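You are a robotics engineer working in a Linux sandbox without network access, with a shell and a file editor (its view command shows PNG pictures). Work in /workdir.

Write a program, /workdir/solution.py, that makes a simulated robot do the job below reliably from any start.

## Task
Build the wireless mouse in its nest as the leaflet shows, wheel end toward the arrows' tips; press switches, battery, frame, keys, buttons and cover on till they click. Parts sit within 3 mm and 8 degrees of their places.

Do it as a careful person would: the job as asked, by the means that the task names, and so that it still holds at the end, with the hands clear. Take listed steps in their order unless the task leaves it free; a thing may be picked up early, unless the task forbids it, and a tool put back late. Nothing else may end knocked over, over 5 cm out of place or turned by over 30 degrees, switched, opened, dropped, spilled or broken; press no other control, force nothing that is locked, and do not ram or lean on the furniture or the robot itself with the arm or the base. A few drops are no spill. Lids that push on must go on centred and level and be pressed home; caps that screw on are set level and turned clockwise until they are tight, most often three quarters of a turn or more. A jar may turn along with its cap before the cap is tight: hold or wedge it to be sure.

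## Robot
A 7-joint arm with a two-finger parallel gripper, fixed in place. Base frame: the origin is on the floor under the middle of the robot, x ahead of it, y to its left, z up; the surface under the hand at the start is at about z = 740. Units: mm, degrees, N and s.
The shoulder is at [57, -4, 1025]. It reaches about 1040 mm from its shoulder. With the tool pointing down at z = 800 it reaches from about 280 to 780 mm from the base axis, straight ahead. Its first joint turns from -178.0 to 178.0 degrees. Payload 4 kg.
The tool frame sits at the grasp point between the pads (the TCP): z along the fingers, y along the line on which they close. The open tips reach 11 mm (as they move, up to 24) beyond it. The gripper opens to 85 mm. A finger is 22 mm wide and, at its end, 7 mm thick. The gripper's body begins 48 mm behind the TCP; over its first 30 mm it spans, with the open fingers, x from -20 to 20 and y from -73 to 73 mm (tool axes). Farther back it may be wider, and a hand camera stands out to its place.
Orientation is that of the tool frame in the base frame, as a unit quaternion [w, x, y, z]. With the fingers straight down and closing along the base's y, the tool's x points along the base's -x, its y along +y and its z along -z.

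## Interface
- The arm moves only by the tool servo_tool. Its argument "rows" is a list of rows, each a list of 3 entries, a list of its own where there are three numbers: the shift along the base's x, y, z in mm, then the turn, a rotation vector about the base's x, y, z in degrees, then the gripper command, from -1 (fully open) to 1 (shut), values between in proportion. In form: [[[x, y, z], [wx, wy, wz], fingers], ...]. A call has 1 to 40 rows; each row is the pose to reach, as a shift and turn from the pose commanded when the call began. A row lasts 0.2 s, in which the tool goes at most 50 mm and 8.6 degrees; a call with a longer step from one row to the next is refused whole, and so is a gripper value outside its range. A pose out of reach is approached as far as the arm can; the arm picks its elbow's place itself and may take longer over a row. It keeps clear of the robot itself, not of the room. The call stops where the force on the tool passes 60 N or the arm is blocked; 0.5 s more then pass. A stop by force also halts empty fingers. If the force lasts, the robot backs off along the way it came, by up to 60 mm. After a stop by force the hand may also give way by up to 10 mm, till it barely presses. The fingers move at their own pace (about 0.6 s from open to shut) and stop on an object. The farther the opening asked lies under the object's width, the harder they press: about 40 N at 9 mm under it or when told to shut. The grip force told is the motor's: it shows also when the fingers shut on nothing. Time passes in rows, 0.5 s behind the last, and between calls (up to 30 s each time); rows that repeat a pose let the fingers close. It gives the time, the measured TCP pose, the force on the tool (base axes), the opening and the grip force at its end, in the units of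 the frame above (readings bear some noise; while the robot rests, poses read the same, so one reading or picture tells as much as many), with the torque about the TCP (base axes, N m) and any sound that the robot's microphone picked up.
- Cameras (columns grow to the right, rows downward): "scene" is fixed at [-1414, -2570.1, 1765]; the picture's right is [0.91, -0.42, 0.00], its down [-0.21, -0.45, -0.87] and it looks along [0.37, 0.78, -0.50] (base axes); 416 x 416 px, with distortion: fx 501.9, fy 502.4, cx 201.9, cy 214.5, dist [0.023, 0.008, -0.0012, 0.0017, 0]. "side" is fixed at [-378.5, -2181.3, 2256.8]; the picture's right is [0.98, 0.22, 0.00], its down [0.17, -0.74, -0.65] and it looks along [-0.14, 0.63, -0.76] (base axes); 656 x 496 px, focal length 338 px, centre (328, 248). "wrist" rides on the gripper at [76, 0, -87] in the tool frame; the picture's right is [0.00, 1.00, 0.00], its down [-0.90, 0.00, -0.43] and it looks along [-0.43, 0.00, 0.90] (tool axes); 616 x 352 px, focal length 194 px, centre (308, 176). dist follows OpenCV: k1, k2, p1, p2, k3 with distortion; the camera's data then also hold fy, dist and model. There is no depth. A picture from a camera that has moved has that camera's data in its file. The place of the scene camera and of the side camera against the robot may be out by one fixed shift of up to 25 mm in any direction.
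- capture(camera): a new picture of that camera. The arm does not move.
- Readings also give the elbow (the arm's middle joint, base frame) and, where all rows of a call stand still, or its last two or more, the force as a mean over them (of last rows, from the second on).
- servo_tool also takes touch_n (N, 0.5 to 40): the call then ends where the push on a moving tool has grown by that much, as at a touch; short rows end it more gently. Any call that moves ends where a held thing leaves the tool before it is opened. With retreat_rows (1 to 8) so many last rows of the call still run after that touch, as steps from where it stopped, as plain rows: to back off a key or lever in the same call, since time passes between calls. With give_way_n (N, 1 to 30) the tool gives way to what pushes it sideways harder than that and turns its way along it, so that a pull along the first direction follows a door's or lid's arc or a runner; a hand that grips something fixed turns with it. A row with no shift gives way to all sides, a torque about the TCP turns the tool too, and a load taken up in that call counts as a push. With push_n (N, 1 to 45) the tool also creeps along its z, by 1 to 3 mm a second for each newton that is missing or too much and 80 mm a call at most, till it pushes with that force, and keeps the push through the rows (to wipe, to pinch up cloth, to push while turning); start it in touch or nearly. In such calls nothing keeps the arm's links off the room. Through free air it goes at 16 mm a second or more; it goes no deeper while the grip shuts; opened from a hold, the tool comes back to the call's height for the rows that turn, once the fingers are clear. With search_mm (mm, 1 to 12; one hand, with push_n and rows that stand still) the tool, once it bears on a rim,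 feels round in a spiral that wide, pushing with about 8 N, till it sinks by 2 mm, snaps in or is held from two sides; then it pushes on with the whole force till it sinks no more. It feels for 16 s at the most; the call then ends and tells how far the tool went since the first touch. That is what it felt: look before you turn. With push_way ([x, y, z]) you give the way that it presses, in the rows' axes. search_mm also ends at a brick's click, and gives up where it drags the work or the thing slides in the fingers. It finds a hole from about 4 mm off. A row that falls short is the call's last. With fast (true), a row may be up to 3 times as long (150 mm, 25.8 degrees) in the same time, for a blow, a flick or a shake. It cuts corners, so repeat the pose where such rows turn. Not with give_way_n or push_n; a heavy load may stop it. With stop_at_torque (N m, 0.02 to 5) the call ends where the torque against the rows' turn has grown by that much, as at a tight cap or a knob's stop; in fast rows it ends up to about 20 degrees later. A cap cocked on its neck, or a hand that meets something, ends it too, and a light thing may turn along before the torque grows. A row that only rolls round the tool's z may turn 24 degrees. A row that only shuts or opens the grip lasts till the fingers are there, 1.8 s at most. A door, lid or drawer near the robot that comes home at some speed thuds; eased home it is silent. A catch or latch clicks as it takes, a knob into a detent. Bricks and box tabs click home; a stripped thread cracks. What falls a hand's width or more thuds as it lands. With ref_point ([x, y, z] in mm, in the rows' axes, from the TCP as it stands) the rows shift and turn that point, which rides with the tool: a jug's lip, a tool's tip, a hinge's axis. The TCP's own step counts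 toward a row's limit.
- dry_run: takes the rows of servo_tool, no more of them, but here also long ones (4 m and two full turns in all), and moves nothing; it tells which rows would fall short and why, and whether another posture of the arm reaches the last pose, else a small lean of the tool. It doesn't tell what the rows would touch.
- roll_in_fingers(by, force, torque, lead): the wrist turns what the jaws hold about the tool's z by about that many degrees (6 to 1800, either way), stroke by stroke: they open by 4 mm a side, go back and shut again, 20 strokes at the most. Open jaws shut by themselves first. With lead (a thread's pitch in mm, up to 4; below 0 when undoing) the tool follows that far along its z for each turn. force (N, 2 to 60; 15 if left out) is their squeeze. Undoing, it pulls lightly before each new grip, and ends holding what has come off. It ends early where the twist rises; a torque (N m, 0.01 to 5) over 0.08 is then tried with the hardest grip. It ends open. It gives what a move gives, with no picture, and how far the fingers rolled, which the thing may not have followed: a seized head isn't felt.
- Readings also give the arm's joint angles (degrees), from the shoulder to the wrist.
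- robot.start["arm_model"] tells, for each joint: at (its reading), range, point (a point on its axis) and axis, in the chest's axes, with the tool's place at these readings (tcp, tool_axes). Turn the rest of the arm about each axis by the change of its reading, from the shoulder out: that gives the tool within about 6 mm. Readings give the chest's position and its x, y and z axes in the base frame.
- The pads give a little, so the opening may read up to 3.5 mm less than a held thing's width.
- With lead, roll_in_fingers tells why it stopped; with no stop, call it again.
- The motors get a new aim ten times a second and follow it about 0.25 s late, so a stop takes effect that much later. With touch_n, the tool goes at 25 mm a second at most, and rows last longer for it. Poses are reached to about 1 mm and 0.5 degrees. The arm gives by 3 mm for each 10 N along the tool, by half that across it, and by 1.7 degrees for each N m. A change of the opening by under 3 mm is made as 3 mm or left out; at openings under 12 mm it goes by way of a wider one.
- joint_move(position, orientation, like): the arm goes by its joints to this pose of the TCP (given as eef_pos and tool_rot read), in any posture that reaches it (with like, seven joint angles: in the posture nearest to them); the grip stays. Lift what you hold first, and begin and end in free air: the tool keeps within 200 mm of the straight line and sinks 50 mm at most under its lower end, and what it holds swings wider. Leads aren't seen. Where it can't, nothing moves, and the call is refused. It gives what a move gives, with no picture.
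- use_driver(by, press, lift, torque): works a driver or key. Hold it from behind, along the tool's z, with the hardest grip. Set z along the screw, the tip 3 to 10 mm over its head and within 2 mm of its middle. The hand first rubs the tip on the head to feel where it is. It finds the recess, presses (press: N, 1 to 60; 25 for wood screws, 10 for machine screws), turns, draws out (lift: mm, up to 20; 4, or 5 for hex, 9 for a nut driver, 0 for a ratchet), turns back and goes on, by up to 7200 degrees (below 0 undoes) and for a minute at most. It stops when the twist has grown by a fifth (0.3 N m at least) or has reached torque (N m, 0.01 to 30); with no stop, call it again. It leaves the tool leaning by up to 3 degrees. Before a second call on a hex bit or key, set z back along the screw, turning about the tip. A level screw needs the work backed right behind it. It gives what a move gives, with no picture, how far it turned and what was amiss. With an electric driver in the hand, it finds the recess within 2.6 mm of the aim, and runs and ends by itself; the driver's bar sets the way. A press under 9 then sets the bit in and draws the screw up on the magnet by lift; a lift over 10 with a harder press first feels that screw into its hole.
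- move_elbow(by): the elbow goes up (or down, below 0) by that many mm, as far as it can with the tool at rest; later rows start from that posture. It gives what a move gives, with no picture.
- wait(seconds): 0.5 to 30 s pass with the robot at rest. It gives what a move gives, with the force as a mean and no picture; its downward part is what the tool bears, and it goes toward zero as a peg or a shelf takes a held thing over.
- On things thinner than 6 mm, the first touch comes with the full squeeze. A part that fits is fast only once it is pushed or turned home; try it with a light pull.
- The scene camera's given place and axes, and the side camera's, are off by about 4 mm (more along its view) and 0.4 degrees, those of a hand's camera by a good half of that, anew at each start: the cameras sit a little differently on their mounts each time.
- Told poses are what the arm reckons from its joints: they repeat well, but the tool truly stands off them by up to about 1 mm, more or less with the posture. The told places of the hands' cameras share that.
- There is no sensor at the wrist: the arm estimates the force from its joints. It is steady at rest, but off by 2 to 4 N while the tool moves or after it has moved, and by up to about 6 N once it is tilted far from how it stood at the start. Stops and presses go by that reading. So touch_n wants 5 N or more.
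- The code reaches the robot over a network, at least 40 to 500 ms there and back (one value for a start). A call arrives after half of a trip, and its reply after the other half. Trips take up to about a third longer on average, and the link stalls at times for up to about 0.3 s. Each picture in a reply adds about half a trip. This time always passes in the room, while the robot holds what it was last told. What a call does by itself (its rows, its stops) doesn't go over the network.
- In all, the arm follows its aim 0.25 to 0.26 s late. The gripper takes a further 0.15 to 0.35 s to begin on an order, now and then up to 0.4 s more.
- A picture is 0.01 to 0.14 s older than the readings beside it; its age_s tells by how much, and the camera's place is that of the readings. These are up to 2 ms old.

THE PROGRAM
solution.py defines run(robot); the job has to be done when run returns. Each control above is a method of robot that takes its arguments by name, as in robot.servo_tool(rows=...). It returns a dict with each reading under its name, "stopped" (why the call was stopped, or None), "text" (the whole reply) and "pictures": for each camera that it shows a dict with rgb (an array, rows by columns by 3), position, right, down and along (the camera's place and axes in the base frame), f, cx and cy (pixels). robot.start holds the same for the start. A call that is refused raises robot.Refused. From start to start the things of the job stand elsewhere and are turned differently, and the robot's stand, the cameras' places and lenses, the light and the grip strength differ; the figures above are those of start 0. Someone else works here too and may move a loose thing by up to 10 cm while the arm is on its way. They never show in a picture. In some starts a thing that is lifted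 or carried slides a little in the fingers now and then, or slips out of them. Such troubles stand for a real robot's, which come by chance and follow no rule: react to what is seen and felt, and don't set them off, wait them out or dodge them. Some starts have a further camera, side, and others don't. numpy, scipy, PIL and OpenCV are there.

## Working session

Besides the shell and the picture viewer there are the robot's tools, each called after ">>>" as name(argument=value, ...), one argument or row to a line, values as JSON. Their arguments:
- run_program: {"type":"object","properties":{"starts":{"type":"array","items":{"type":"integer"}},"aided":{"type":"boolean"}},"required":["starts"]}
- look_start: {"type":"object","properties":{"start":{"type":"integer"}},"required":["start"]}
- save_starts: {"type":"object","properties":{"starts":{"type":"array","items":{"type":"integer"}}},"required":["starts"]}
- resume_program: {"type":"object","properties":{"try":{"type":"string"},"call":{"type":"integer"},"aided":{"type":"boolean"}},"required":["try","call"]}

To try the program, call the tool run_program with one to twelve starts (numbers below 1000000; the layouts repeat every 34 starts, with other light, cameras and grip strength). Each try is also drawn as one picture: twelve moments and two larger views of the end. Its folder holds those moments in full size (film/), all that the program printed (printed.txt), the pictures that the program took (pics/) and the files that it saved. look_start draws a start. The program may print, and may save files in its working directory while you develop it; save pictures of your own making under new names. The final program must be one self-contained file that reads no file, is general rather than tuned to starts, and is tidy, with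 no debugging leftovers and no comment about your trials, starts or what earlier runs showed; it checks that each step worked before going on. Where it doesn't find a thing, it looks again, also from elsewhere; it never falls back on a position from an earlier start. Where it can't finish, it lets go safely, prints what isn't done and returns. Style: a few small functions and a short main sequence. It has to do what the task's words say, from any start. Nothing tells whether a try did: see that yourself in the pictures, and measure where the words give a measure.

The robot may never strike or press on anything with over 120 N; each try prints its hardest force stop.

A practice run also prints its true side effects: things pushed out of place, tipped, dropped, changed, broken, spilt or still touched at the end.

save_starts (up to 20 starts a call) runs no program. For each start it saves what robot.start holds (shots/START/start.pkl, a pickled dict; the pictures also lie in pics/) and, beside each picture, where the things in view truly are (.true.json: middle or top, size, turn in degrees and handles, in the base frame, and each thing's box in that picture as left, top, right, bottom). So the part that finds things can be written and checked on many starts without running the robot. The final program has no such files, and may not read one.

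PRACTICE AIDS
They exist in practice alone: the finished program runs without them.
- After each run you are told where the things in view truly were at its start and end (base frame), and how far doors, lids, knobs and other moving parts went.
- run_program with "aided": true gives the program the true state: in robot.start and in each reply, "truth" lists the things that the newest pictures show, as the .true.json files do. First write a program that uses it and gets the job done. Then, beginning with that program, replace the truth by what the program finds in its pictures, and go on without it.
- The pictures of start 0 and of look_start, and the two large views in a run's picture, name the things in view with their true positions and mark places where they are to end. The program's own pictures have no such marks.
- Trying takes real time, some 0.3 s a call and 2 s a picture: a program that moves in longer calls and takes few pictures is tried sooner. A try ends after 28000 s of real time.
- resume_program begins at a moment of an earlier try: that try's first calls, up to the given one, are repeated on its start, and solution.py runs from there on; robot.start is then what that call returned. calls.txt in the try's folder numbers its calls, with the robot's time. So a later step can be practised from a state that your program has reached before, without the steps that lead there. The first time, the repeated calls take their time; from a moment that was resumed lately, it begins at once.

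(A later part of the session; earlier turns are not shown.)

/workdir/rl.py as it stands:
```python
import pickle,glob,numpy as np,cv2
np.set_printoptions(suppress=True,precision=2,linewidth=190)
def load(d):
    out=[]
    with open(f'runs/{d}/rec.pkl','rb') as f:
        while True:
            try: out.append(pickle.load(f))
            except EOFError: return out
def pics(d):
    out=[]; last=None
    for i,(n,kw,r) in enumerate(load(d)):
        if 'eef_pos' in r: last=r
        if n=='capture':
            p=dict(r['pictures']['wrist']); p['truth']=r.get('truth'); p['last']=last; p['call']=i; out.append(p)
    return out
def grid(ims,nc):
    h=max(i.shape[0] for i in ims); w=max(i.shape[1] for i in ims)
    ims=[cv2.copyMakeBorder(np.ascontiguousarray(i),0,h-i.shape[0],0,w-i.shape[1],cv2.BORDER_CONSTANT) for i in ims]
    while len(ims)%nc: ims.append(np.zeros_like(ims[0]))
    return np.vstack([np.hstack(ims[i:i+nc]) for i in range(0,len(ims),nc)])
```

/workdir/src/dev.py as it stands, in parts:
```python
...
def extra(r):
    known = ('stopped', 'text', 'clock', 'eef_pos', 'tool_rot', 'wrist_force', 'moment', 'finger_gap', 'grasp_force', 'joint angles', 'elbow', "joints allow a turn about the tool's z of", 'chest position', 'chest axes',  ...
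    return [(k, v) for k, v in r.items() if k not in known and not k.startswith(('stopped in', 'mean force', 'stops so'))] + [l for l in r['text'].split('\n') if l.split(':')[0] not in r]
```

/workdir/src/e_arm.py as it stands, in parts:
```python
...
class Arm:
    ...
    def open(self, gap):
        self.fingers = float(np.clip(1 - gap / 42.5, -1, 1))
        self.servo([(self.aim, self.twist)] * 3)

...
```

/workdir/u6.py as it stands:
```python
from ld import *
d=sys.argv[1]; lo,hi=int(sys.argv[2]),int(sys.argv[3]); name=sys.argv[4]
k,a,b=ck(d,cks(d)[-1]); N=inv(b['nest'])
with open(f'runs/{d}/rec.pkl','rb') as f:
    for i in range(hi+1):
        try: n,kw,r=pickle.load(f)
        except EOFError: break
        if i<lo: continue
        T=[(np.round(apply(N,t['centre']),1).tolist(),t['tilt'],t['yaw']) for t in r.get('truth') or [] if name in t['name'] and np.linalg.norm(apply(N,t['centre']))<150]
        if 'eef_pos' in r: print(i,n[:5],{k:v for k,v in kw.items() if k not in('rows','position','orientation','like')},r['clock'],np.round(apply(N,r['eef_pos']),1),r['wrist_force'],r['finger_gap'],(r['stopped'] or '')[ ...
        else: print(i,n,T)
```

View /workdir/v/a.png

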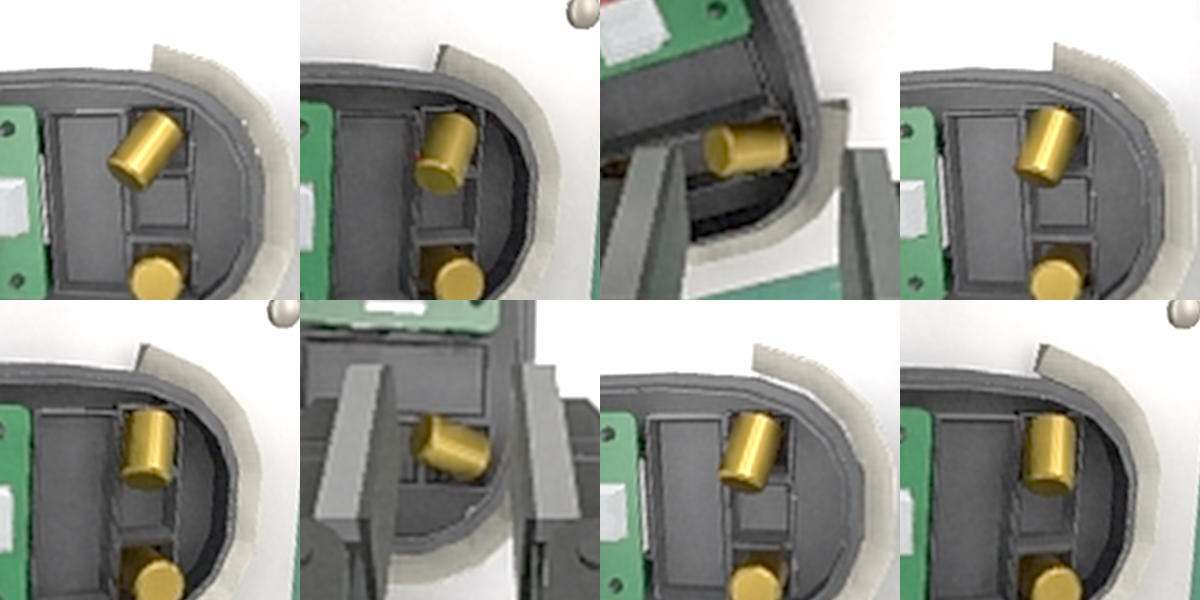

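```bash
cd /workdir && python u6.py 036_start18 598 604 'mouse frame'; awk '/== frame/{p=1} p' runs/036_start18/out.txt | head -16 | cut -c1-200; python - <<'E'
from rl import *
import itertools
with open('runs/036_start18/rec.pkl','rb') as f:
    for i in range(604):
        n,kw,r=pickle.load(f)
        if i>=600 and 'eef_pos' in r: print(r['joint angles'],r['eef_pos'],r['elbow'],r['text'][-300:].replace('\n',' | '))
E
```

```text
598 servo {} 1104.9 [126.4   7.3  63. ] [-0.8, -2.9, 1.2] 84.8   []
599 capture []
600 servo {} 1108.1 [126.3   7.4  62.9] [-0.8, -2.9, 1.2] 25.9   []
601 servo {} 1111.9 [138.2  -1.9  41.9] [-1.1, -1.6, -0.4] 25.9   []
602 capture []
603 servo {'touch_n': 7} 1114.7 [138.4  -0.   25.3] [-1.6, -2.1, 0.6] 25.9 : the force on the tool changed b  []
604 servo {} 1116.2 [138.5   0.3  24.8] [-2.0, -1.8, -0.4] 34.0   []
== frame call 597
  examine frame blob 1 0.73 True True [740.12 295.98 740.25] -59.24 1.0 T[-0.2 -0.2 -0. ] y-0 t0 z[740.0, 755.0]
  grasp skew 0 play 12 crowd 0.0 [692.98 -81.67   0.  ] 13.6
  TROUBLE 603 the fingers met something t 1114.7 in nest [138.38  -0.03  25.25]
  changed [np.int64(55), np.int64(4)]
  examine frame point 2 0.25 True False [692.81 268.02 740.25] -239.45 1.0 T[-46.9 -27.8  -0. ] y180 t0 z[740.0, 755.0]
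  examine frame new 2 0.37 True True [733.62 292.18 740.25] -59.16 1.0 T[-6.7 -4.  -0. ] y-0 t0 z[740.0, 755.0]
  examine frame blob 1 0.72 True True [740.1  295.86 740.25] -59.27 1.0 T[-0.2 -0.3 -0. ] y-0 t0 z[740.0, 755.0]
  grasp skew 0 play 12 crowd 0.0 [691.93 -82.26  -0.  ] 13.6
  grip t 1148.3 14.0 13.6 [ 0.3  -0.4   0.24] hover 0.64 [-0.04  0.15 -0.32]
  spot [508.   216.   740.25] -25 -0.0
  examine frame blob 1 0.73 True True [507.48 209.29 740.25] 0.85 1.0 T[-0.5 -0.1 -0. ] y-0 t0 z[740.0, 755.0]
  grasp skew 0 play 12 crowd 0.0 [492.82  66.09   0.  ] 57.6
  grip t 1175.8 57.5 57.6 [-0.72  0.02  0.44] hover 0.71 [ 0.01 -0.12 -0.03]
  held [ 0.11  0.   -0.02] [-0.03 -0.17  0.19] 0.6 slid [-0.88 -0.11  1.96] -14.65 0.41 T[-0.2 -1.  -0.2] y-0 t0 z[762.0, 777.0]
  held [-0.02 -0.02  0.02] [ 0.04  0.02 -0.15] 0.55 slid [-0.7  -0.27  2.14] -12.68 0.41 T[-0.4 -0.9  0.4] y0 t1 z[794.0, 811.0]
[27.5, 67.8, 15.1, 34.0, -13.9, 79.4, 4.4] [698.5, 279.4, 813.1] [408.9, 175.0, 1181.9] [0.51, -0.18, -0.1] | finger_gap: 25.9 | grasp_force: 0.1 | joint angles: [27.5, 67.8, 15.1, 34.0, -13.9, 79.4, 4.4] | elbow: [408.9, 175.0, 1181.9] | joints allow a turn about the tool's z of: [190.0, -180.0] | chest position: [-0.0, -0.1, 1024.8] | chest axes: [[1.0, 0.0, 0.0], [0.0, 1.0, 0.0], [0.0, 0.0, 1.0]]
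[29.5, 68.4, 25.9, 38.6, -24.8, 76.4, -72.4] [700.4, 264.4, 792.1] [404.0, 188.0, 1177.0] 0.37, -0.1, 0.05] | finger_gap: 25.9 | grasp_force: 0.0 | joint angles: [29.5, 68.4, 25.9, 38.6, -24.8, 76.4, -72.4] | elbow: [404.0, 188.0, 1177.0] | joints allow a turn about the tool's z of: [110.0, -260.0] | chest position: [-0.0, -0.1, 1024.8] | chest axes: [[1.0, 0.0, 0.0], [0.0, 1.0, 0.0], [0.0, 0.0, 1.0]]
[30.2, 69.5, 27.8, 39.7, -27.1, 74.3, -71.4] [701.8, 265.6, 775.5] [404.1, 194.0, 1168.8] low a turn about the tool's z of: [110.0, -270.0] | chest position: [-0.0, -0.1, 1024.8] | chest axes: [[1.0, 0.0, 0.0], [0.0, 1.0, 0.0], [0.0, 0.0, 1.0]] | stopped in row 10: the force on the tool changed by as much as was asked; the commanded pose now lies on the row's line, as far along as the tool got
```

```bash
cd /workdir && ls && wc -l src/*.py && cat mk.sh
```

```text
P5.pkl
P5b.pkl
P5c.pkl
P5d.pkl
P5e.pkl
bak
base_lib.py
c1.py
c10.py
c11.py
c12.py
c13.py
c2.py
c3.py
c4.py
c5.py
c6.py
c7.py
c8.py
c9.py
d1.py
e1.py
ed.py
ld.py
m1.py
m2.py
m3.py
m4.py
m5.py
mk.sh
o.sh
off.py
p1.py
p2.py
p3.py
p4.py
p5.py
p6.py
pics
r1.pkl
r2.pkl
rl.py
runs
s.py
shots
show_true.py
solution.py
src
start0
t1.py
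t10.py
t2.py
t3.py
t4.py
t5.py
t6.py
t7.py
t8.py
t9.py
tl.py
u1.py
u10.py
u11.py
u12.py
u13.py
u2.py
u3.py
u4.py
u5.py
u6.py
u7.py
u8.py
u9.py
v
vt.py
   74 src/a_geo.py
   91 src/b_shapes.py
  162 src/c_view.py
  140 src/d_parts.py
   67 src/dev.py
  161 src/e_arm.py
  166 src/f_bench.py
  360 src/g_handle.py
  196 src/h_fit.py
   22 src/x_dyn.py
   19 src/x_flip.py
   19 src/x_grip.py
   18 src/x_probe.py
   15 src/x_search.py
   70 src/x_survey.py
   22 src/x_top.py
 1602 total
#!/bin/bash
# R="016_start5,160" X="DROP={3:1}" ./mk.sh [extra.py] : R resumes from a checkpoint, X = extra statement
cd /workdir; cat src/[a-k]_*.py $@ src/dev.py > solution.py
[ -n "$R" ] && echo "RESUME = ('${R%,*}', ${R#*,})" >> solution.py
[ -n "$X" ] && echo "$X" >> solution.py
python -c "import solution"
```

```bash
cd /workdir && cat src/a_*.py src/b_*.py
```

```text
"""Builds the wireless mouse in its nest, guided by the hand camera."""
import contextlib
import functools
import itertools

import cv2
import numpy as np
from scipy.ndimage import binary_fill_holes
from scipy.spatial import ConvexHull
from scipy.spatial.transform import Rotation


class Trouble(Exception):
    """A step did not work."""


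class Missing(Exception):
    """A part can't be had."""


class Slip(Trouble):
    """The held part has fallen."""


# ---------------------------------------------------------------- poses (4 x 4, mm and degrees)

def shift(x=0.0, y=0.0, z=0.0):
    T = np.eye(4)
    T[:3, 3] = x, y, z
    return T


def turn(x=0.0, y=0.0, z=0.0):
    """The turn with this rotation vector."""
    T = np.eye(4)
    T[:3, :3] = cv2.Rodrigues(np.radians([x, y, z]))[0]
    return T


def at(x, y, z, yaw=0.0):
    return shift(x, y, z) @ turn(z=yaw)


def raised(pose, by):
    return shift(z=by) @ pose


def hand(x, y, z, heading, lean=0.0):
    """A tool pose with the camera's side toward heading and the fingers leaning that way."""
    return at(x, y, z, heading) @ turn(y=-lean) @ turn(x=180)


inv = np.linalg.inv


def apply(T, points):
    return np.asarray(points, float) @ T[:3, :3].T + T[:3, 3]


def rotvec(T):
    return Rotation.from_matrix(T[:3, :3]).as_rotvec(degrees=True)


def wrap(angle):
    return (angle + 180) % 360 - 180


def bearing(v):
    return np.degrees(np.arctan2(v[1], v[0]))


def apart(A, B):
    """Level distance between two poses."""
    return np.linalg.norm(A[:2, 3] - B[:2, 3])


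# ---------------------------------------------------------------- shapes

SIDES = (-1, 1)


def rect(x, y, width, length):
    return np.array([[-1, -1], [1, -1], [1, 1], [-1, 1]]) * [width / 2, length / 2] + [x, y]


def disc(x, y, radius, corners=16):
    angles = np.arange(corners) * 2 * np.pi / corners
    return np.c_[np.cos(angles), np.sin(angles)] * radius + [x, y]


def both_sides(half):
    half = np.array(half, float)
    return np.r_[half, half[::-1] * [-1, 1, 1][:half.shape[1]]]


def level(outline, *heights):
    """The outline's corners at each of these heights."""
    return np.vstack([np.c_[outline, np.full(len(outline), z)] for z in heights])


def box(x, y, width, length, foot, top):
    return level(rect(x, y, width, length), foot, top)


class Shape:
    """A thing as the camera sees it, made of convex solids and flat marks.

    Sharp solids show all their edges and smooth ones their outline; hollow ones hide nothing, blocks only hide.
    Inner marks lie in the first smooth solid and show from below.
    """

    def __init__(self, sharp=(), smooth=(), hollow=(), blocks=(), marks=(), inner=()):
        self.corners = np.vstack([*sharp, *smooth, *hollow, *blocks, *marks])
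        self.hulls = [ConvexHull(solid) for solid in [*sharp, *smooth, *blocks]]
        drawn = [*enumerate(self.hulls[:len(sharp) + len(smooth)]), *((-1, ConvexHull(solid)) for solid in hollow)]
        up = np.array([0.0, 0.0, 1.0])
        edges = [(a, b, up, -up, False, -1) for mark in marks for a, b in zip(mark, np.roll(mark, 1, 0))]
        edges += [(a, b, -up, -up, True, len(sharp)) for mark in inner for a, b in zip(mark, np.roll(mark, 1, 0))]
        for k, hull in drawn:
            for (face, j), other in np.ndenumerate(hull.neighbors):
                n1, n2 = hull.equations[[face, other], :3]
                if other > face and n1 @ n2 < 0.99999:
                    ends = hull.points[np.delete(hull.simplices[face], j)]
                    edges.append((*ends, n1, n2, 0 <= k < len(sharp) and n1 @ n2 < 0.7, k))
        samples = []
        for a, b, *rest in edges:
            length = np.linalg.norm(b - a)
            count = int(length / 1.3) + 1
            samples += [(a + (b - a) * (i + 0.5) / count, (b - a) / length, *rest) for i in range(count)]
        self.points, self.ways, self.n1, self.n2, self.sharp, self.owner = map(np.array, zip(*samples))

    def hides(self, points, eye, owner=-1):
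        """Which of these points are hidden from the eye by the shape."""
        rays = eye - points
        hidden = np.zeros(len(points), bool)
        for k, hull in enumerate(self.hulls):
            height = points @ hull.equations[:, :3].T + hull.equations[:, 3] + 0.02
            slope = rays @ hull.equations[:, :3].T + 1e-9
            enter = np.where(slope < 0, -height / slope, 0).max(1)
            leave = np.where(slope > 0, -height / slope, 1).min(1)
            hidden |= (leave > np.maximum(enter, 0)) & (owner != k)
        return hidden

    def edges(self, eye):
        """Points on the edges that show from the eye, and the edges' directions."""
        front1, front2 = (((eye - self.points) * n).sum(1) > 0 for n in (self.n1, self.n2))
        shown = np.flatnonzero((front1 != front2) | (front1 & self.sharp))
        shown = shown[~self.hides(self.points[shown], eye, self.owner[shown])]
        return self.points[shown], self.ways[shown]


def tip_depth(gap):
    """How far the finger tips reach beyond the TCP at this opening."""
    return np.sqrt(57.15 ** 2 - (gap / 2 - 5.6) ** 2) - 32.75


def finger_shape(gap):
    """The gripper in the tool frame; its marks are the pads' edges that stand out against the table."""
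    tip, half = tip_depth(gap), gap / 2
    pads = [box(0, s * (half + 3.5), 21.4, 7, tip - 37.5, tip) for s in SIDES]
    links = [box(0, s * (half + 11), 17, 8, tip - 45, tip - 8) for s in SIDES]
    knuckles = [box(0, s * (half + 34), 39, 70, -70, tip - 46) for s in SIDES]
    edges = np.array([[(-10.7, half, tip - 35), (-10.7, half, tip)], [(-10.7, half, tip), (10.7, half, tip)],
                      [(10.7, half + 7, tip - 8), (10.7, half + 7, tip - 2)]])
    return Shape(blocks=pads + links + knuckles + [box(0, 0, 42, 150, -70, -46)], marks=[*edges, *edges * [1, -1, 1]])
```

```bash
cd /workdir && cat src/c_*.py src/d_*.py
```

```text
# ---------------------------------------------------------------- pictures

MOUNT = shift(75.7, 0, -87) @ turn(y=-25.5) @ turn(z=90)    # the hand camera's nominal place on the tool
MAT = np.array([0.45, 1.0, 0.78])                           # the table's green; colours are scaled to it


def covered(size, clouds, margin):
    """A mask of the picture's border and of the convex hulls of these clouds of pixels, widened by a margin."""
    mask = np.zeros(size, np.uint8)
    for pixels in clouds:
        cv2.fillConvexPoly(mask, cv2.convexHull(np.rint(pixels).astype(np.int32)), 1)
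    return cv2.dilate(mask, np.ones((2 * margin + 1,) * 2), borderValue=1) > 0


class View:
    """A picture of the hand camera, with the poses of the tool and the camera."""

    def __init__(self, picture, tool, mount, gap, held=None):
        self.rgb = picture["rgb"].astype(np.float32)
        self.light = (self.rgb / 255) ** 2.2
        self.focal, self.centre = picture["f"], np.array([picture["cx"], picture["cy"]]) - 0.5
        self.size = np.array(self.rgb.shape[1::-1])
        self.tool, self.camera, self.fingers = tool, tool @ mount, finger_shape(gap)
        soft = cv2.GaussianBlur(self.rgb, (0, 0), 0.6) + 4
        red, green, blue = soft[..., 0] / soft[..., 1], soft[..., 1], soft[..., 2] / soft[..., 1]
        mat = (red < 0.7) & (blue > 0.6) & (blue < 1) & (green > 45)
        self.colour = soft * MAT / (np.median(soft[mat], 0) if mat.any() else 110 * MAT)
        self.tint = self.colour[..., ::2] / self.colour[..., 1:2]
        self.thing = np.linalg.norm(self.tint - MAT[::2], axis=2) > 0.17
        solids = [hull.points for hull in self.fingers.hulls] + ([] if held is None else [held])
        self.open = ~covered(green.shape, [self.project(apply(tool, points)) for points in solids], 3)

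    def project(self, points, camera=None):
        local = apply(inv(self.camera if camera is None else camera), points)
        return local[..., :2] / np.maximum(local[..., 2:], 1) * self.focal + self.centre

    def ground(self, pixels, z):
        """Where the rays through these pixels meet the level z."""
        rays = np.c_[(pixels - self.centre) / self.focal, np.ones(len(pixels))] @ self.camera[:3, :3].T
        eye = self.camera[:3, 3]
        return eye + rays * (z - eye[2]) / np.minimum(rays[:, 2:], -0.05)

    def pixels(self, points):
        return np.moveaxis(np.clip(np.rint(self.project(points)), 0, self.size - 1).astype(int), -1, 0)

    def read(self, layer, points):
        """A layer's values where these points show."""
        u, v = self.pixels(points)
        return layer[v, u]

    def signs(self, u, v, z):
        """The length and width of a patch of pixels at the level z, and its hue, vividness and brightness."""
        width, length = np.sqrt(12 * np.abs(np.linalg.eigvalsh(np.cov(self.ground(np.c_[u, v], z)[:, :2].T))))
        vivid = np.linalg.norm(self.tint[v, u] - MAT[::2], axis=1)
        red, green, blue = self.colour[v, u][vivid >= np.median(vivid)].mean(0)
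        tint = np.array([red, blue]) / green - MAT[::2]
        return np.array([length, width, bearing(tint), np.linalg.norm(tint), green])

    def blobs(self, z, known):
        """The middles and signs of the things that show whole on the mat, but for the hulls of these clouds of points."""
        things = self.thing & ~covered(self.thing.shape, map(self.project, known), 1)
        _, labels, stats, _ = cv2.connectedComponentsWithStats((things | ~self.open).astype(np.uint8))
        for label in 1 + np.flatnonzero((stats[1:, 4] >= 6) & (stats[1:, 4] < 20000)):
            v, u = np.nonzero(labels == label)
            middle = self.ground(np.c_[u, v], z).mean(0)
            if self.open[v, u].all() and self.slant(middle) < 1.25:
                yield middle, self.signs(u, v, z)

    def slant(self, points):
        """The tangent of the angle between straight down and the line of sight to these points."""
        rays = points - self.camera[:3, 3]
        return np.linalg.norm(rays[..., :2], axis=-1) / -rays[..., 2]

    def edginess(self):
        """How much of an edge there is at each pixel, for eight directions of the edge."""
        down, right = np.gradient(cv2.GaussianBlur(self.rgb, (0, 0), 0.8), axis=(0, 1))
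        angles = np.arange(8) * np.pi / 8
        rise = np.array([np.linalg.norm(down * np.cos(a) - right * np.sin(a), axis=2) for a in angles], np.float32)
        rise = np.maximum(rise - 1.3 * np.roll(rise, 4, 0) - 1, 0) * self.open
        return rise / (rise + 5)

    def agreement(self, shape, pose, shifts):
        """How well the shape's edges lie on the picture's, in this pose moved by each of the shifts."""
        points, ways = shape.edges(apply(inv(pose), self.camera[:3, 3]))
        points, ahead = (apply(pose, p[::len(p) // 70 + 1]) for p in (points, points + ways))
        direction = np.rint(bearing((self.project(ahead) - self.project(points)).T) / 22.5).astype(int) % 8
        u, v = self.pixels(points + shifts[:, None])
        return self.edginess[direction, v, u].mean(1)

    def match(self, shape, pose, others, reach):
        """Pairs a shape's edges with the picture's: (points, pixels found, normals, strengths)."""
        eye = self.camera[:3, 3]
        points, ways = shape.edges(apply(inv(pose), eye))
        for other, place in [*others, (self.fingers, self.tool)]:
            if other is not shape or place is not pose:
                shown = ~other.hides(apply(inv(place) @ pose, points), apply(inv(place), eye))
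                points, ways = points[shown], ways[shown]
        pixels = self.project(apply(pose, points))
        along = self.project(apply(pose, points + ways)) - pixels
        scale = np.linalg.norm(along, axis=1)
        keep = (pixels > 4).all(1) & (pixels < self.size - 5).all(1) & (scale > 0.25 * np.median(np.r_[scale, 0]))
        points, pixels, along = points[keep], pixels[keep], along[keep] / scale[keep, None]
        if not keep.any():
            return points, pixels, along, np.zeros(0)
        normals = along[:, ::-1] * [-1, 1]
        steps = np.arange(-reach - 1, reach + 1.01, 0.25)
        lines = pixels[:, None] + steps[:, None] * normals[:, None]
        profile = sum(cv2.remap(self.light, (lines + s * along[:, None]).astype(np.float32), None, cv2.INTER_CUBIC)
                      for s in (-0.6, 0, 0.6)) / 3
        rise = np.linalg.norm(profile[:, 4:] - profile[:, :-4], axis=2)
        before, here, after, steps = rise[:, :-2], rise[:, 1:-1], rise[:, 2:], steps[3:-3]
        merit = (here >= before) * (here > after) * here ** 0.35 * np.exp(-0.5 * (steps / (0.6 * reach)) ** 2)
        best = np.arange(len(merit)), merit.argmax(1)
        a, b, c = before[best], here[best], after[best]
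        offset = steps[best[1]] + np.clip(0.125 * (a - c) / np.minimum(a - 2 * b + c, -1e-9), -0.2, 0.2)
        grey = 255 * np.maximum(profile.mean((1, 2)), 0.003) ** (1 / 2.2)
        contrast = b * 116 * (grey / 255) ** -1.2
        strength = np.clip((contrast - 3) / (6 + 0.1 * grey), 0, 1) * (merit[best] > 0)
        return points, pixels + offset[:, None] * normals, normals, strength


def align(scene, spread, reaches):
    """Finds the values that lay the models' edges on the pictures', and tells which share of them fits.

    scene(values) lists (view, camera, shape, pose, other bodies); spread is how far each value may be off zero.
    """
    values, spread = np.zeros(len(spread)), np.array(spread, float)
    for reach in reaches:
        pairs = []
        for view, camera, shape, pose, others in scene(values):
            view.camera = camera
            pairs.append(view.match(shape, pose, others, reach))

        def misfit(trial):
            return np.concatenate([((view.project(apply(pose, points), camera) - found) * normals).sum(1)
                                   for (view, camera, _, pose, _), (points, found, normals, _) in zip(scene(trial), pairs)])

        first, strength = misfit(values), np.concatenate([pair[3] for pair in pairs])
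        slopes = np.stack([(misfit(values + nudge) - first) / 0.01 for nudge in 0.01 * np.eye(len(values))], 1)
        step = np.zeros(len(values))
        for _ in range(6):
            weighted = slopes.T * strength / (1 + ((first + slopes @ step) / (0.3 * reach)) ** 2)
            step = -np.linalg.solve(weighted @ slopes + np.diag(spread ** -2), weighted @ first + values / spread ** 2)
        values = values + step
    return values, np.sum(strength * np.exp(-((first + slopes @ step) / 0.6) ** 2)) / max(len(strength), 10)


def nudged(pose, values, axes=np.eye(4)):
    """The pose, shifted along and turned about these axes through its own origin."""
    frame = axes.copy()
    frame[:3, 3] = pose[:3, 3]
    return frame @ shift(*values[:3]) @ turn(*values[3:6]) @ inv(frame) @ pose


def fit(shape, pose, views, spread, others=(), axes=np.eye(4), reaches=(3, 2, 1.5, 1.25)):
    """The pose near the given one at which the shape fits the pictures, and how well (0 to 1)."""
    values, score = align(lambda v: [(view, view.camera, shape, nudged(pose, v, axes), others) for view in views],
                          spread, reaches)
    return nudged(pose, values, axes), score


# ---------------------------------------------------------------- the parts (x right, y to the wheel end, z from the foot)

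def inset(outline, by):
    sides = np.roll(outline, -1, 0) - outline
    inward = sides[:, ::-1] * [-1, 1] / np.linalg.norm(sides, axis=1)[:, None]
    before = np.roll(inward, 1, 0)
    return outline + by * (inward + before) / (1 + (inward * before).sum(1))[:, None]


def grip(x, y, z, heading, width, lean=0.0):
    """A hold on a part: the pose of the middle of the finger tips, and the part's width there."""
    return hand(x, y, z, heading, lean), width


class Part:
    """signs: ranges of its blob's length, width, hue, vividness and brightness on the table.

    hold: the grip for fitting it; others: further grips, for moving it on the table.
    comes: the turn and the height at which it is laid out; falls: the turns by which it may lie besides.
    turns: the turns about z after which it is the same.
    spot: for a box with a white spot on its top, how far to the sides of the middle the spot has ended,
    and the turns after which the box differs by that spot alone.
    """

    def __init__(self, name, shape, signs, hold, others, comes=((), 0), falls=(), turns=(0,), spot=None):
        self.name, self.shape, self.signs = name, shape, np.reshape(signs, (-1, 5, 2))
        self.hold, self.others, self.turns, self.spot = hold, others, turns, spot
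        self.size = np.ptp(shape.corners, axis=0)
        self.on_stand, self.large = comes[1] > 0, self.size.max() > 50
        self.middle = shape.corners.min(0) + self.size / 2
        self.rests = [raised(self.resting(turn(*comes[0])), comes[1]), *(self.resting(turn(*angles)) for angles in falls)]

    def resting(self, pose):
        """The pose, shifted so that the part's middle is over the origin and its lowest corner at zero."""
        return shift(*-apply(pose, self.middle)[:2], -apply(pose, self.shape.corners)[:, 2].min()) @ pose

    def resembles(self, signs):
        return ((self.signs[..., 0] <= signs) & (signs <= self.signs[..., 1])).all(1).any()


OUTLINE = both_sides([[7.6, -57], [16.6, -53], [23.6, -46.3], [27.7, -35.2], [29, -18.2], [28.65, 0], [27.9, 20],
                      [26.9, 37], [23.1, 47.4], [17.5, 54], [7.9, 56.3]])
NEST = Shape(marks=[level(rect(0, 0, 103.1, 154.9), 0)]
             + [level([[s * 41 - 6, 24], [s * 41 + 6, 24], [s * 41, 44.1]], 0) for s in SIDES])
POCKETS = [(0, -3.7, 20.6, 14.8, 5.4), (0, -21.5, 36.6, 13.9, 7.1)] + [(x, -37.1, 10.8, 10.6, 7.3) for x in (-14, 0, 14)]
BOTTOM = Part(
    "bottom",
    Shape(hollow=[np.r_[level(OUTLINE, 0, 7), level(inset(OUTLINE, 2.5), 10.4)]],
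          blocks=[level(inset(OUTLINE, 1), 0.5, 2)],
          sharp=[box(s * 16.45, 24.3, 2.3, 33.9, 2.4, 7.8) for s in SIDES] + [box(s * 8, 33.3, 5.5, 7.4, 2.4, 18) for s in SIDES],
          marks=[level(rect(x, y, w + 2.2, l + 2.2), top) for x, y, w, l, top in POCKETS]),
    [96, 125, 48, 66, 15, 40, 0.3, 0.55, 0, 0.76], grip(0, -5, 1.5, 90, 57.6), [grip(0, 33.3, 9, 0, 7.4)], falls=[(175,)])
LENS = Part(
    "lens", Shape(sharp=[box(0, 0, 19.9, 13.8, 0, 3.6), box(0, 0, 9.7, 7.4, 3.6, 12.5)]),
    [12, 29, 9, 23, 15, 40, 0.25, 0.55, 0.95, 3], grip(0, 0, 6.8, 0, 7.4),
    [grip(0, 0, 0.8, 0, 13.8), grip(0, 0, 0.8, 90, 19.9)], falls=[(110,), (0, 120), (180,)], turns=(0, 180))
BOARD = Part(
    "board",
    Shape(sharp=[box(-13.45, -5, 10.8, 13.8, 1.6, 9.2), box(14.55, -5, 6.9, 12, 1.6, 6.8)],
          smooth=[box(x, y, 8.25, 15.07, 1.6, 3.7) for x, y in ((-16.4, 17), (16.4, 17), (0, -5))],
          marks=[level(both_sides([[19.5, -27], [21, -25.5], [21, 26.8], [11.2, 26.8], [11.2, 3.4]]), 1.2),
                 level(rect(0, -19, 12.4, 10), 1.6)] + [level(disc(s * 16.4, -21, 1.8, 8), 1.6) for s in SIDES]),
    [62, 84, 55, 72, 0, 22, 0.3, 0.6, 0.7, 3], grip(-17, -5, 5, 0, 13.8), 
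    [grip(-13.45, -5, 4.5, 0, 13.8), grip(-13.45, -8, 4.5, 90, 10.8)], comes=((), 12), falls=[()])
SWITCH = Part(
    "switch", Shape(sharp=[box(0, 0, 5.9, 12.6, 0, 7)]),
    [6, 24, 5, 18, -6, 14, 0.6, 3, 0, 3], grip(0, 0, 2.6, 0, 12.6), [grip(0, 0, 1, 90, 5.9)],
    comes=((0, 90), 0), falls=[(), (90,)], turns=(0, 180), spot=(2.7, [(0, 180)]))
WHEEL = Part(
    "wheel", Shape(smooth=[apply(turn(y=90), level(disc(0, 0, radius, 24), -half, half)) for radius, half in ((12.9, 3.4), (1.5, 9))]),
    [[41, 60, 39, 53, -8, 22, 0.3, 0.65, 0.8, 1.8], [16, 38, 8, 32, -20, 25, 0.3, 0.7, 0.3, 3]],
    grip(0, 0, 4.5, 90, 6.8), [grip(0, 0, -2, 0, 25.8)],
    comes=((), 5.7), falls=[(), (0, 64)], turns=(0, 180))
WEIGHT = Part(
    "weight", Shape(sharp=[level(disc(0, 0, 4.8, 20), 0, 13.8)]),
    [8, 28, 8, 17, -70, -22, 0.3, 1, 0, 3], grip(3, 0, 8.7, 0, 9.8), [grip(0, 0, 4, 0, 9.8)],
    falls=[(0, 90)], turns=range(0, 360, 30))
BATTERY = Part(
    "battery", Shape(smooth=[box(0, 0, 35.2, 12.6, 0, 12.5)], marks=[level(rect(0, 0, 22.1, 8.1), 12.5)]),
    [12, 50, 11, 32, 50, 100, 0.4, 1.3, 0, 3], grip(0, 0, 8.8, 90, 35.2), [grip(0, 0, 2, 0, 12.6)],
    falls=[(180,), (0, 90)], turns=(0, 180), spot=(5.3, [(90,), (180,), (270,)]))
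HOLES = [both_sides([[12.5, -43.4], [15.7, -42.1], [16.9, -39], [16.9, -15.7], [15.7, -12.6], [12.5, -11.3]]), rect(0, 33.4, 9.3, 28.2)]
FRAME = Part(
    "frame",
    Shape(smooth=[level(OUTLINE, 0, 11.6), level(both_sides([[18.6, 51], [17.5, 54], [7.9, 56.3]]), 8.6, 15.4)],
          sharp=[box(0, 7.5, 10, 23.5, 11.6, 15)], marks=[level(hole, 11.6) for hole in HOLES],
          inner=[level(inset(OUTLINE, 2), 0), *(level(hole, 10.5) for hole in HOLES)]),
    [98, 128, 54, 70, 15, 40, 0.3, 0.55, 0.7, 1.4], grip(0, -3, 2, 90, 57.6), [grip(0, -50.2, 2, 0, 13.6)], falls=[(180,)])
KEY = Part(
    "key", Shape(sharp=[box(0, 0, 6.7, 8.6, 0, 15.1)]),
    [7, 27, 6, 20, -22, -6, 0.45, 1.6, 0, 3], grip(0, -5.5, 8, 90, 6.7), [grip(0, 0, 3, 0, 8.6)],
    comes=((0, 90), 0), falls=[(), (90,)], turns=(0, 180), spot=(2.7, [(0, 180)]))
BUTTON_TOP = np.array([[11.8, -27.8, 15.8], [10.3, -14.8, 15.3], [11.8, -0.6, 10], [11.5, 15, 6.5], [11.5, 27.8, 3],
                       [-4.2, 27.4, 3.8], [-7.3, 24.2, 3.4], [-9.7, 14.8, 3.1], [-10.6, -6.1, 3.9], [-11.45, -27.9, 5.2],
                       [-0.4, -27.8, 12.3]])
LEFT, RIGHT = (Part(
    name, Shape(smooth=[np.r_[BUTTON_TOP, BUTTON_TOP * [1, 1, 0]] * [s, 1, 1]]),
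    [49, 74, 18, 38, 12, 40, 0.3, 0.55, 1.3, 4], grip(0, 0, -0.9, 0, 55.6), [grip(0, -10, 0, 90, 22.6)],
    falls=[(-76, -143 * s), (0, 90 * s)])
    for name, s in (("left button", 1), ("right button", -1)))
COVER_RIM = both_sides([[7.55, -26.2], [16.3, -22.4], [22.8, -15.8], [27.5, -4], [29.1, 12.4], [28.6, 26.5]])
COVER_TOP = both_sides([[4, 26.2, 16.5], [12.2, 26.2, 14.9], [21.8, 26.2, 10.8], [4, 10, 16.6], [13, 10, 14.5],
                        [21, 10, 10.5], [4, -3, 14.5], [13, -3, 12.5], [7.2, -15.4, 11.5]])
COVER = Part(
    "cover", Shape(smooth=[np.r_[level(COVER_RIM, 0, 5.1), COVER_TOP]]),
    [49, 70, 45, 60, 15, 40, 0.3, 0.55, 1.2, 4], grip(0, 13, 0.8, 90, 58), [grip(0, 0, 0.8, 0, 52.7)], falls=[(171,), (-90,)])
PARTS = [BOTTOM, LENS, BOARD, SWITCH, WHEEL, WEIGHT, BATTERY, FRAME, KEY, LEFT, RIGHT, COVER]


def upright(pose):
    return pose[2, 2] > 0.95


ON_TABLE = [3, 3, 0.01, 0.01, 0.01, 8]     # how far a fit may shift and turn a part
ANYHOW = [3, 3, 3, 12, 12, 8]


def around(point, radius):
    """Points all about this one, on its level."""
    grid = np.stack(np.meshgrid(*[np.arange(-radius, radius + 0.1, 1.5)] * 2, [0]), -1).reshape(-1, 3)
    return point + grid[np.linalg.norm(grid, axis=1) <= radius]


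def search(part, rests, views, points, spread=ON_TABLE):
    """Tries the part in these rests, turned every way, at each of the points; gives the best pose, and how well it fits."""
    middle, guesses = points.mean(0), []
    for rest in rests:
        poses = [at(*middle, yaw) @ rest for yaw in np.linspace(0, 360, int(1.3 * part.size.max()) + 12, endpoint=False)]
        merits = np.array([sum(view.agreement(part.shape, pose, points - middle) for view in views) for pose in poses])
        best = merits.max(1)
        peaks = [k for k in np.argsort(-best) if best[k] >= np.take(best, [k - 1, k + 1], mode="wrap").max()]
        guesses += [(best[k], shift(*points[merits[k].argmax()] - middle) @ poses[k]) for k in peaks[:4]]
    guesses.sort(key=lambda guess: -guess[0])

    def explained(found):
        return (found[1] - 0.15) * sum(len(part.shape.edges(apply(inv(found[0]), view.camera[:3, 3]))[0]) for view in views) ** 0.7

    return max((fit(part.shape, pose, views, spread) for _, pose in guesses[:24]), key=explained)
```

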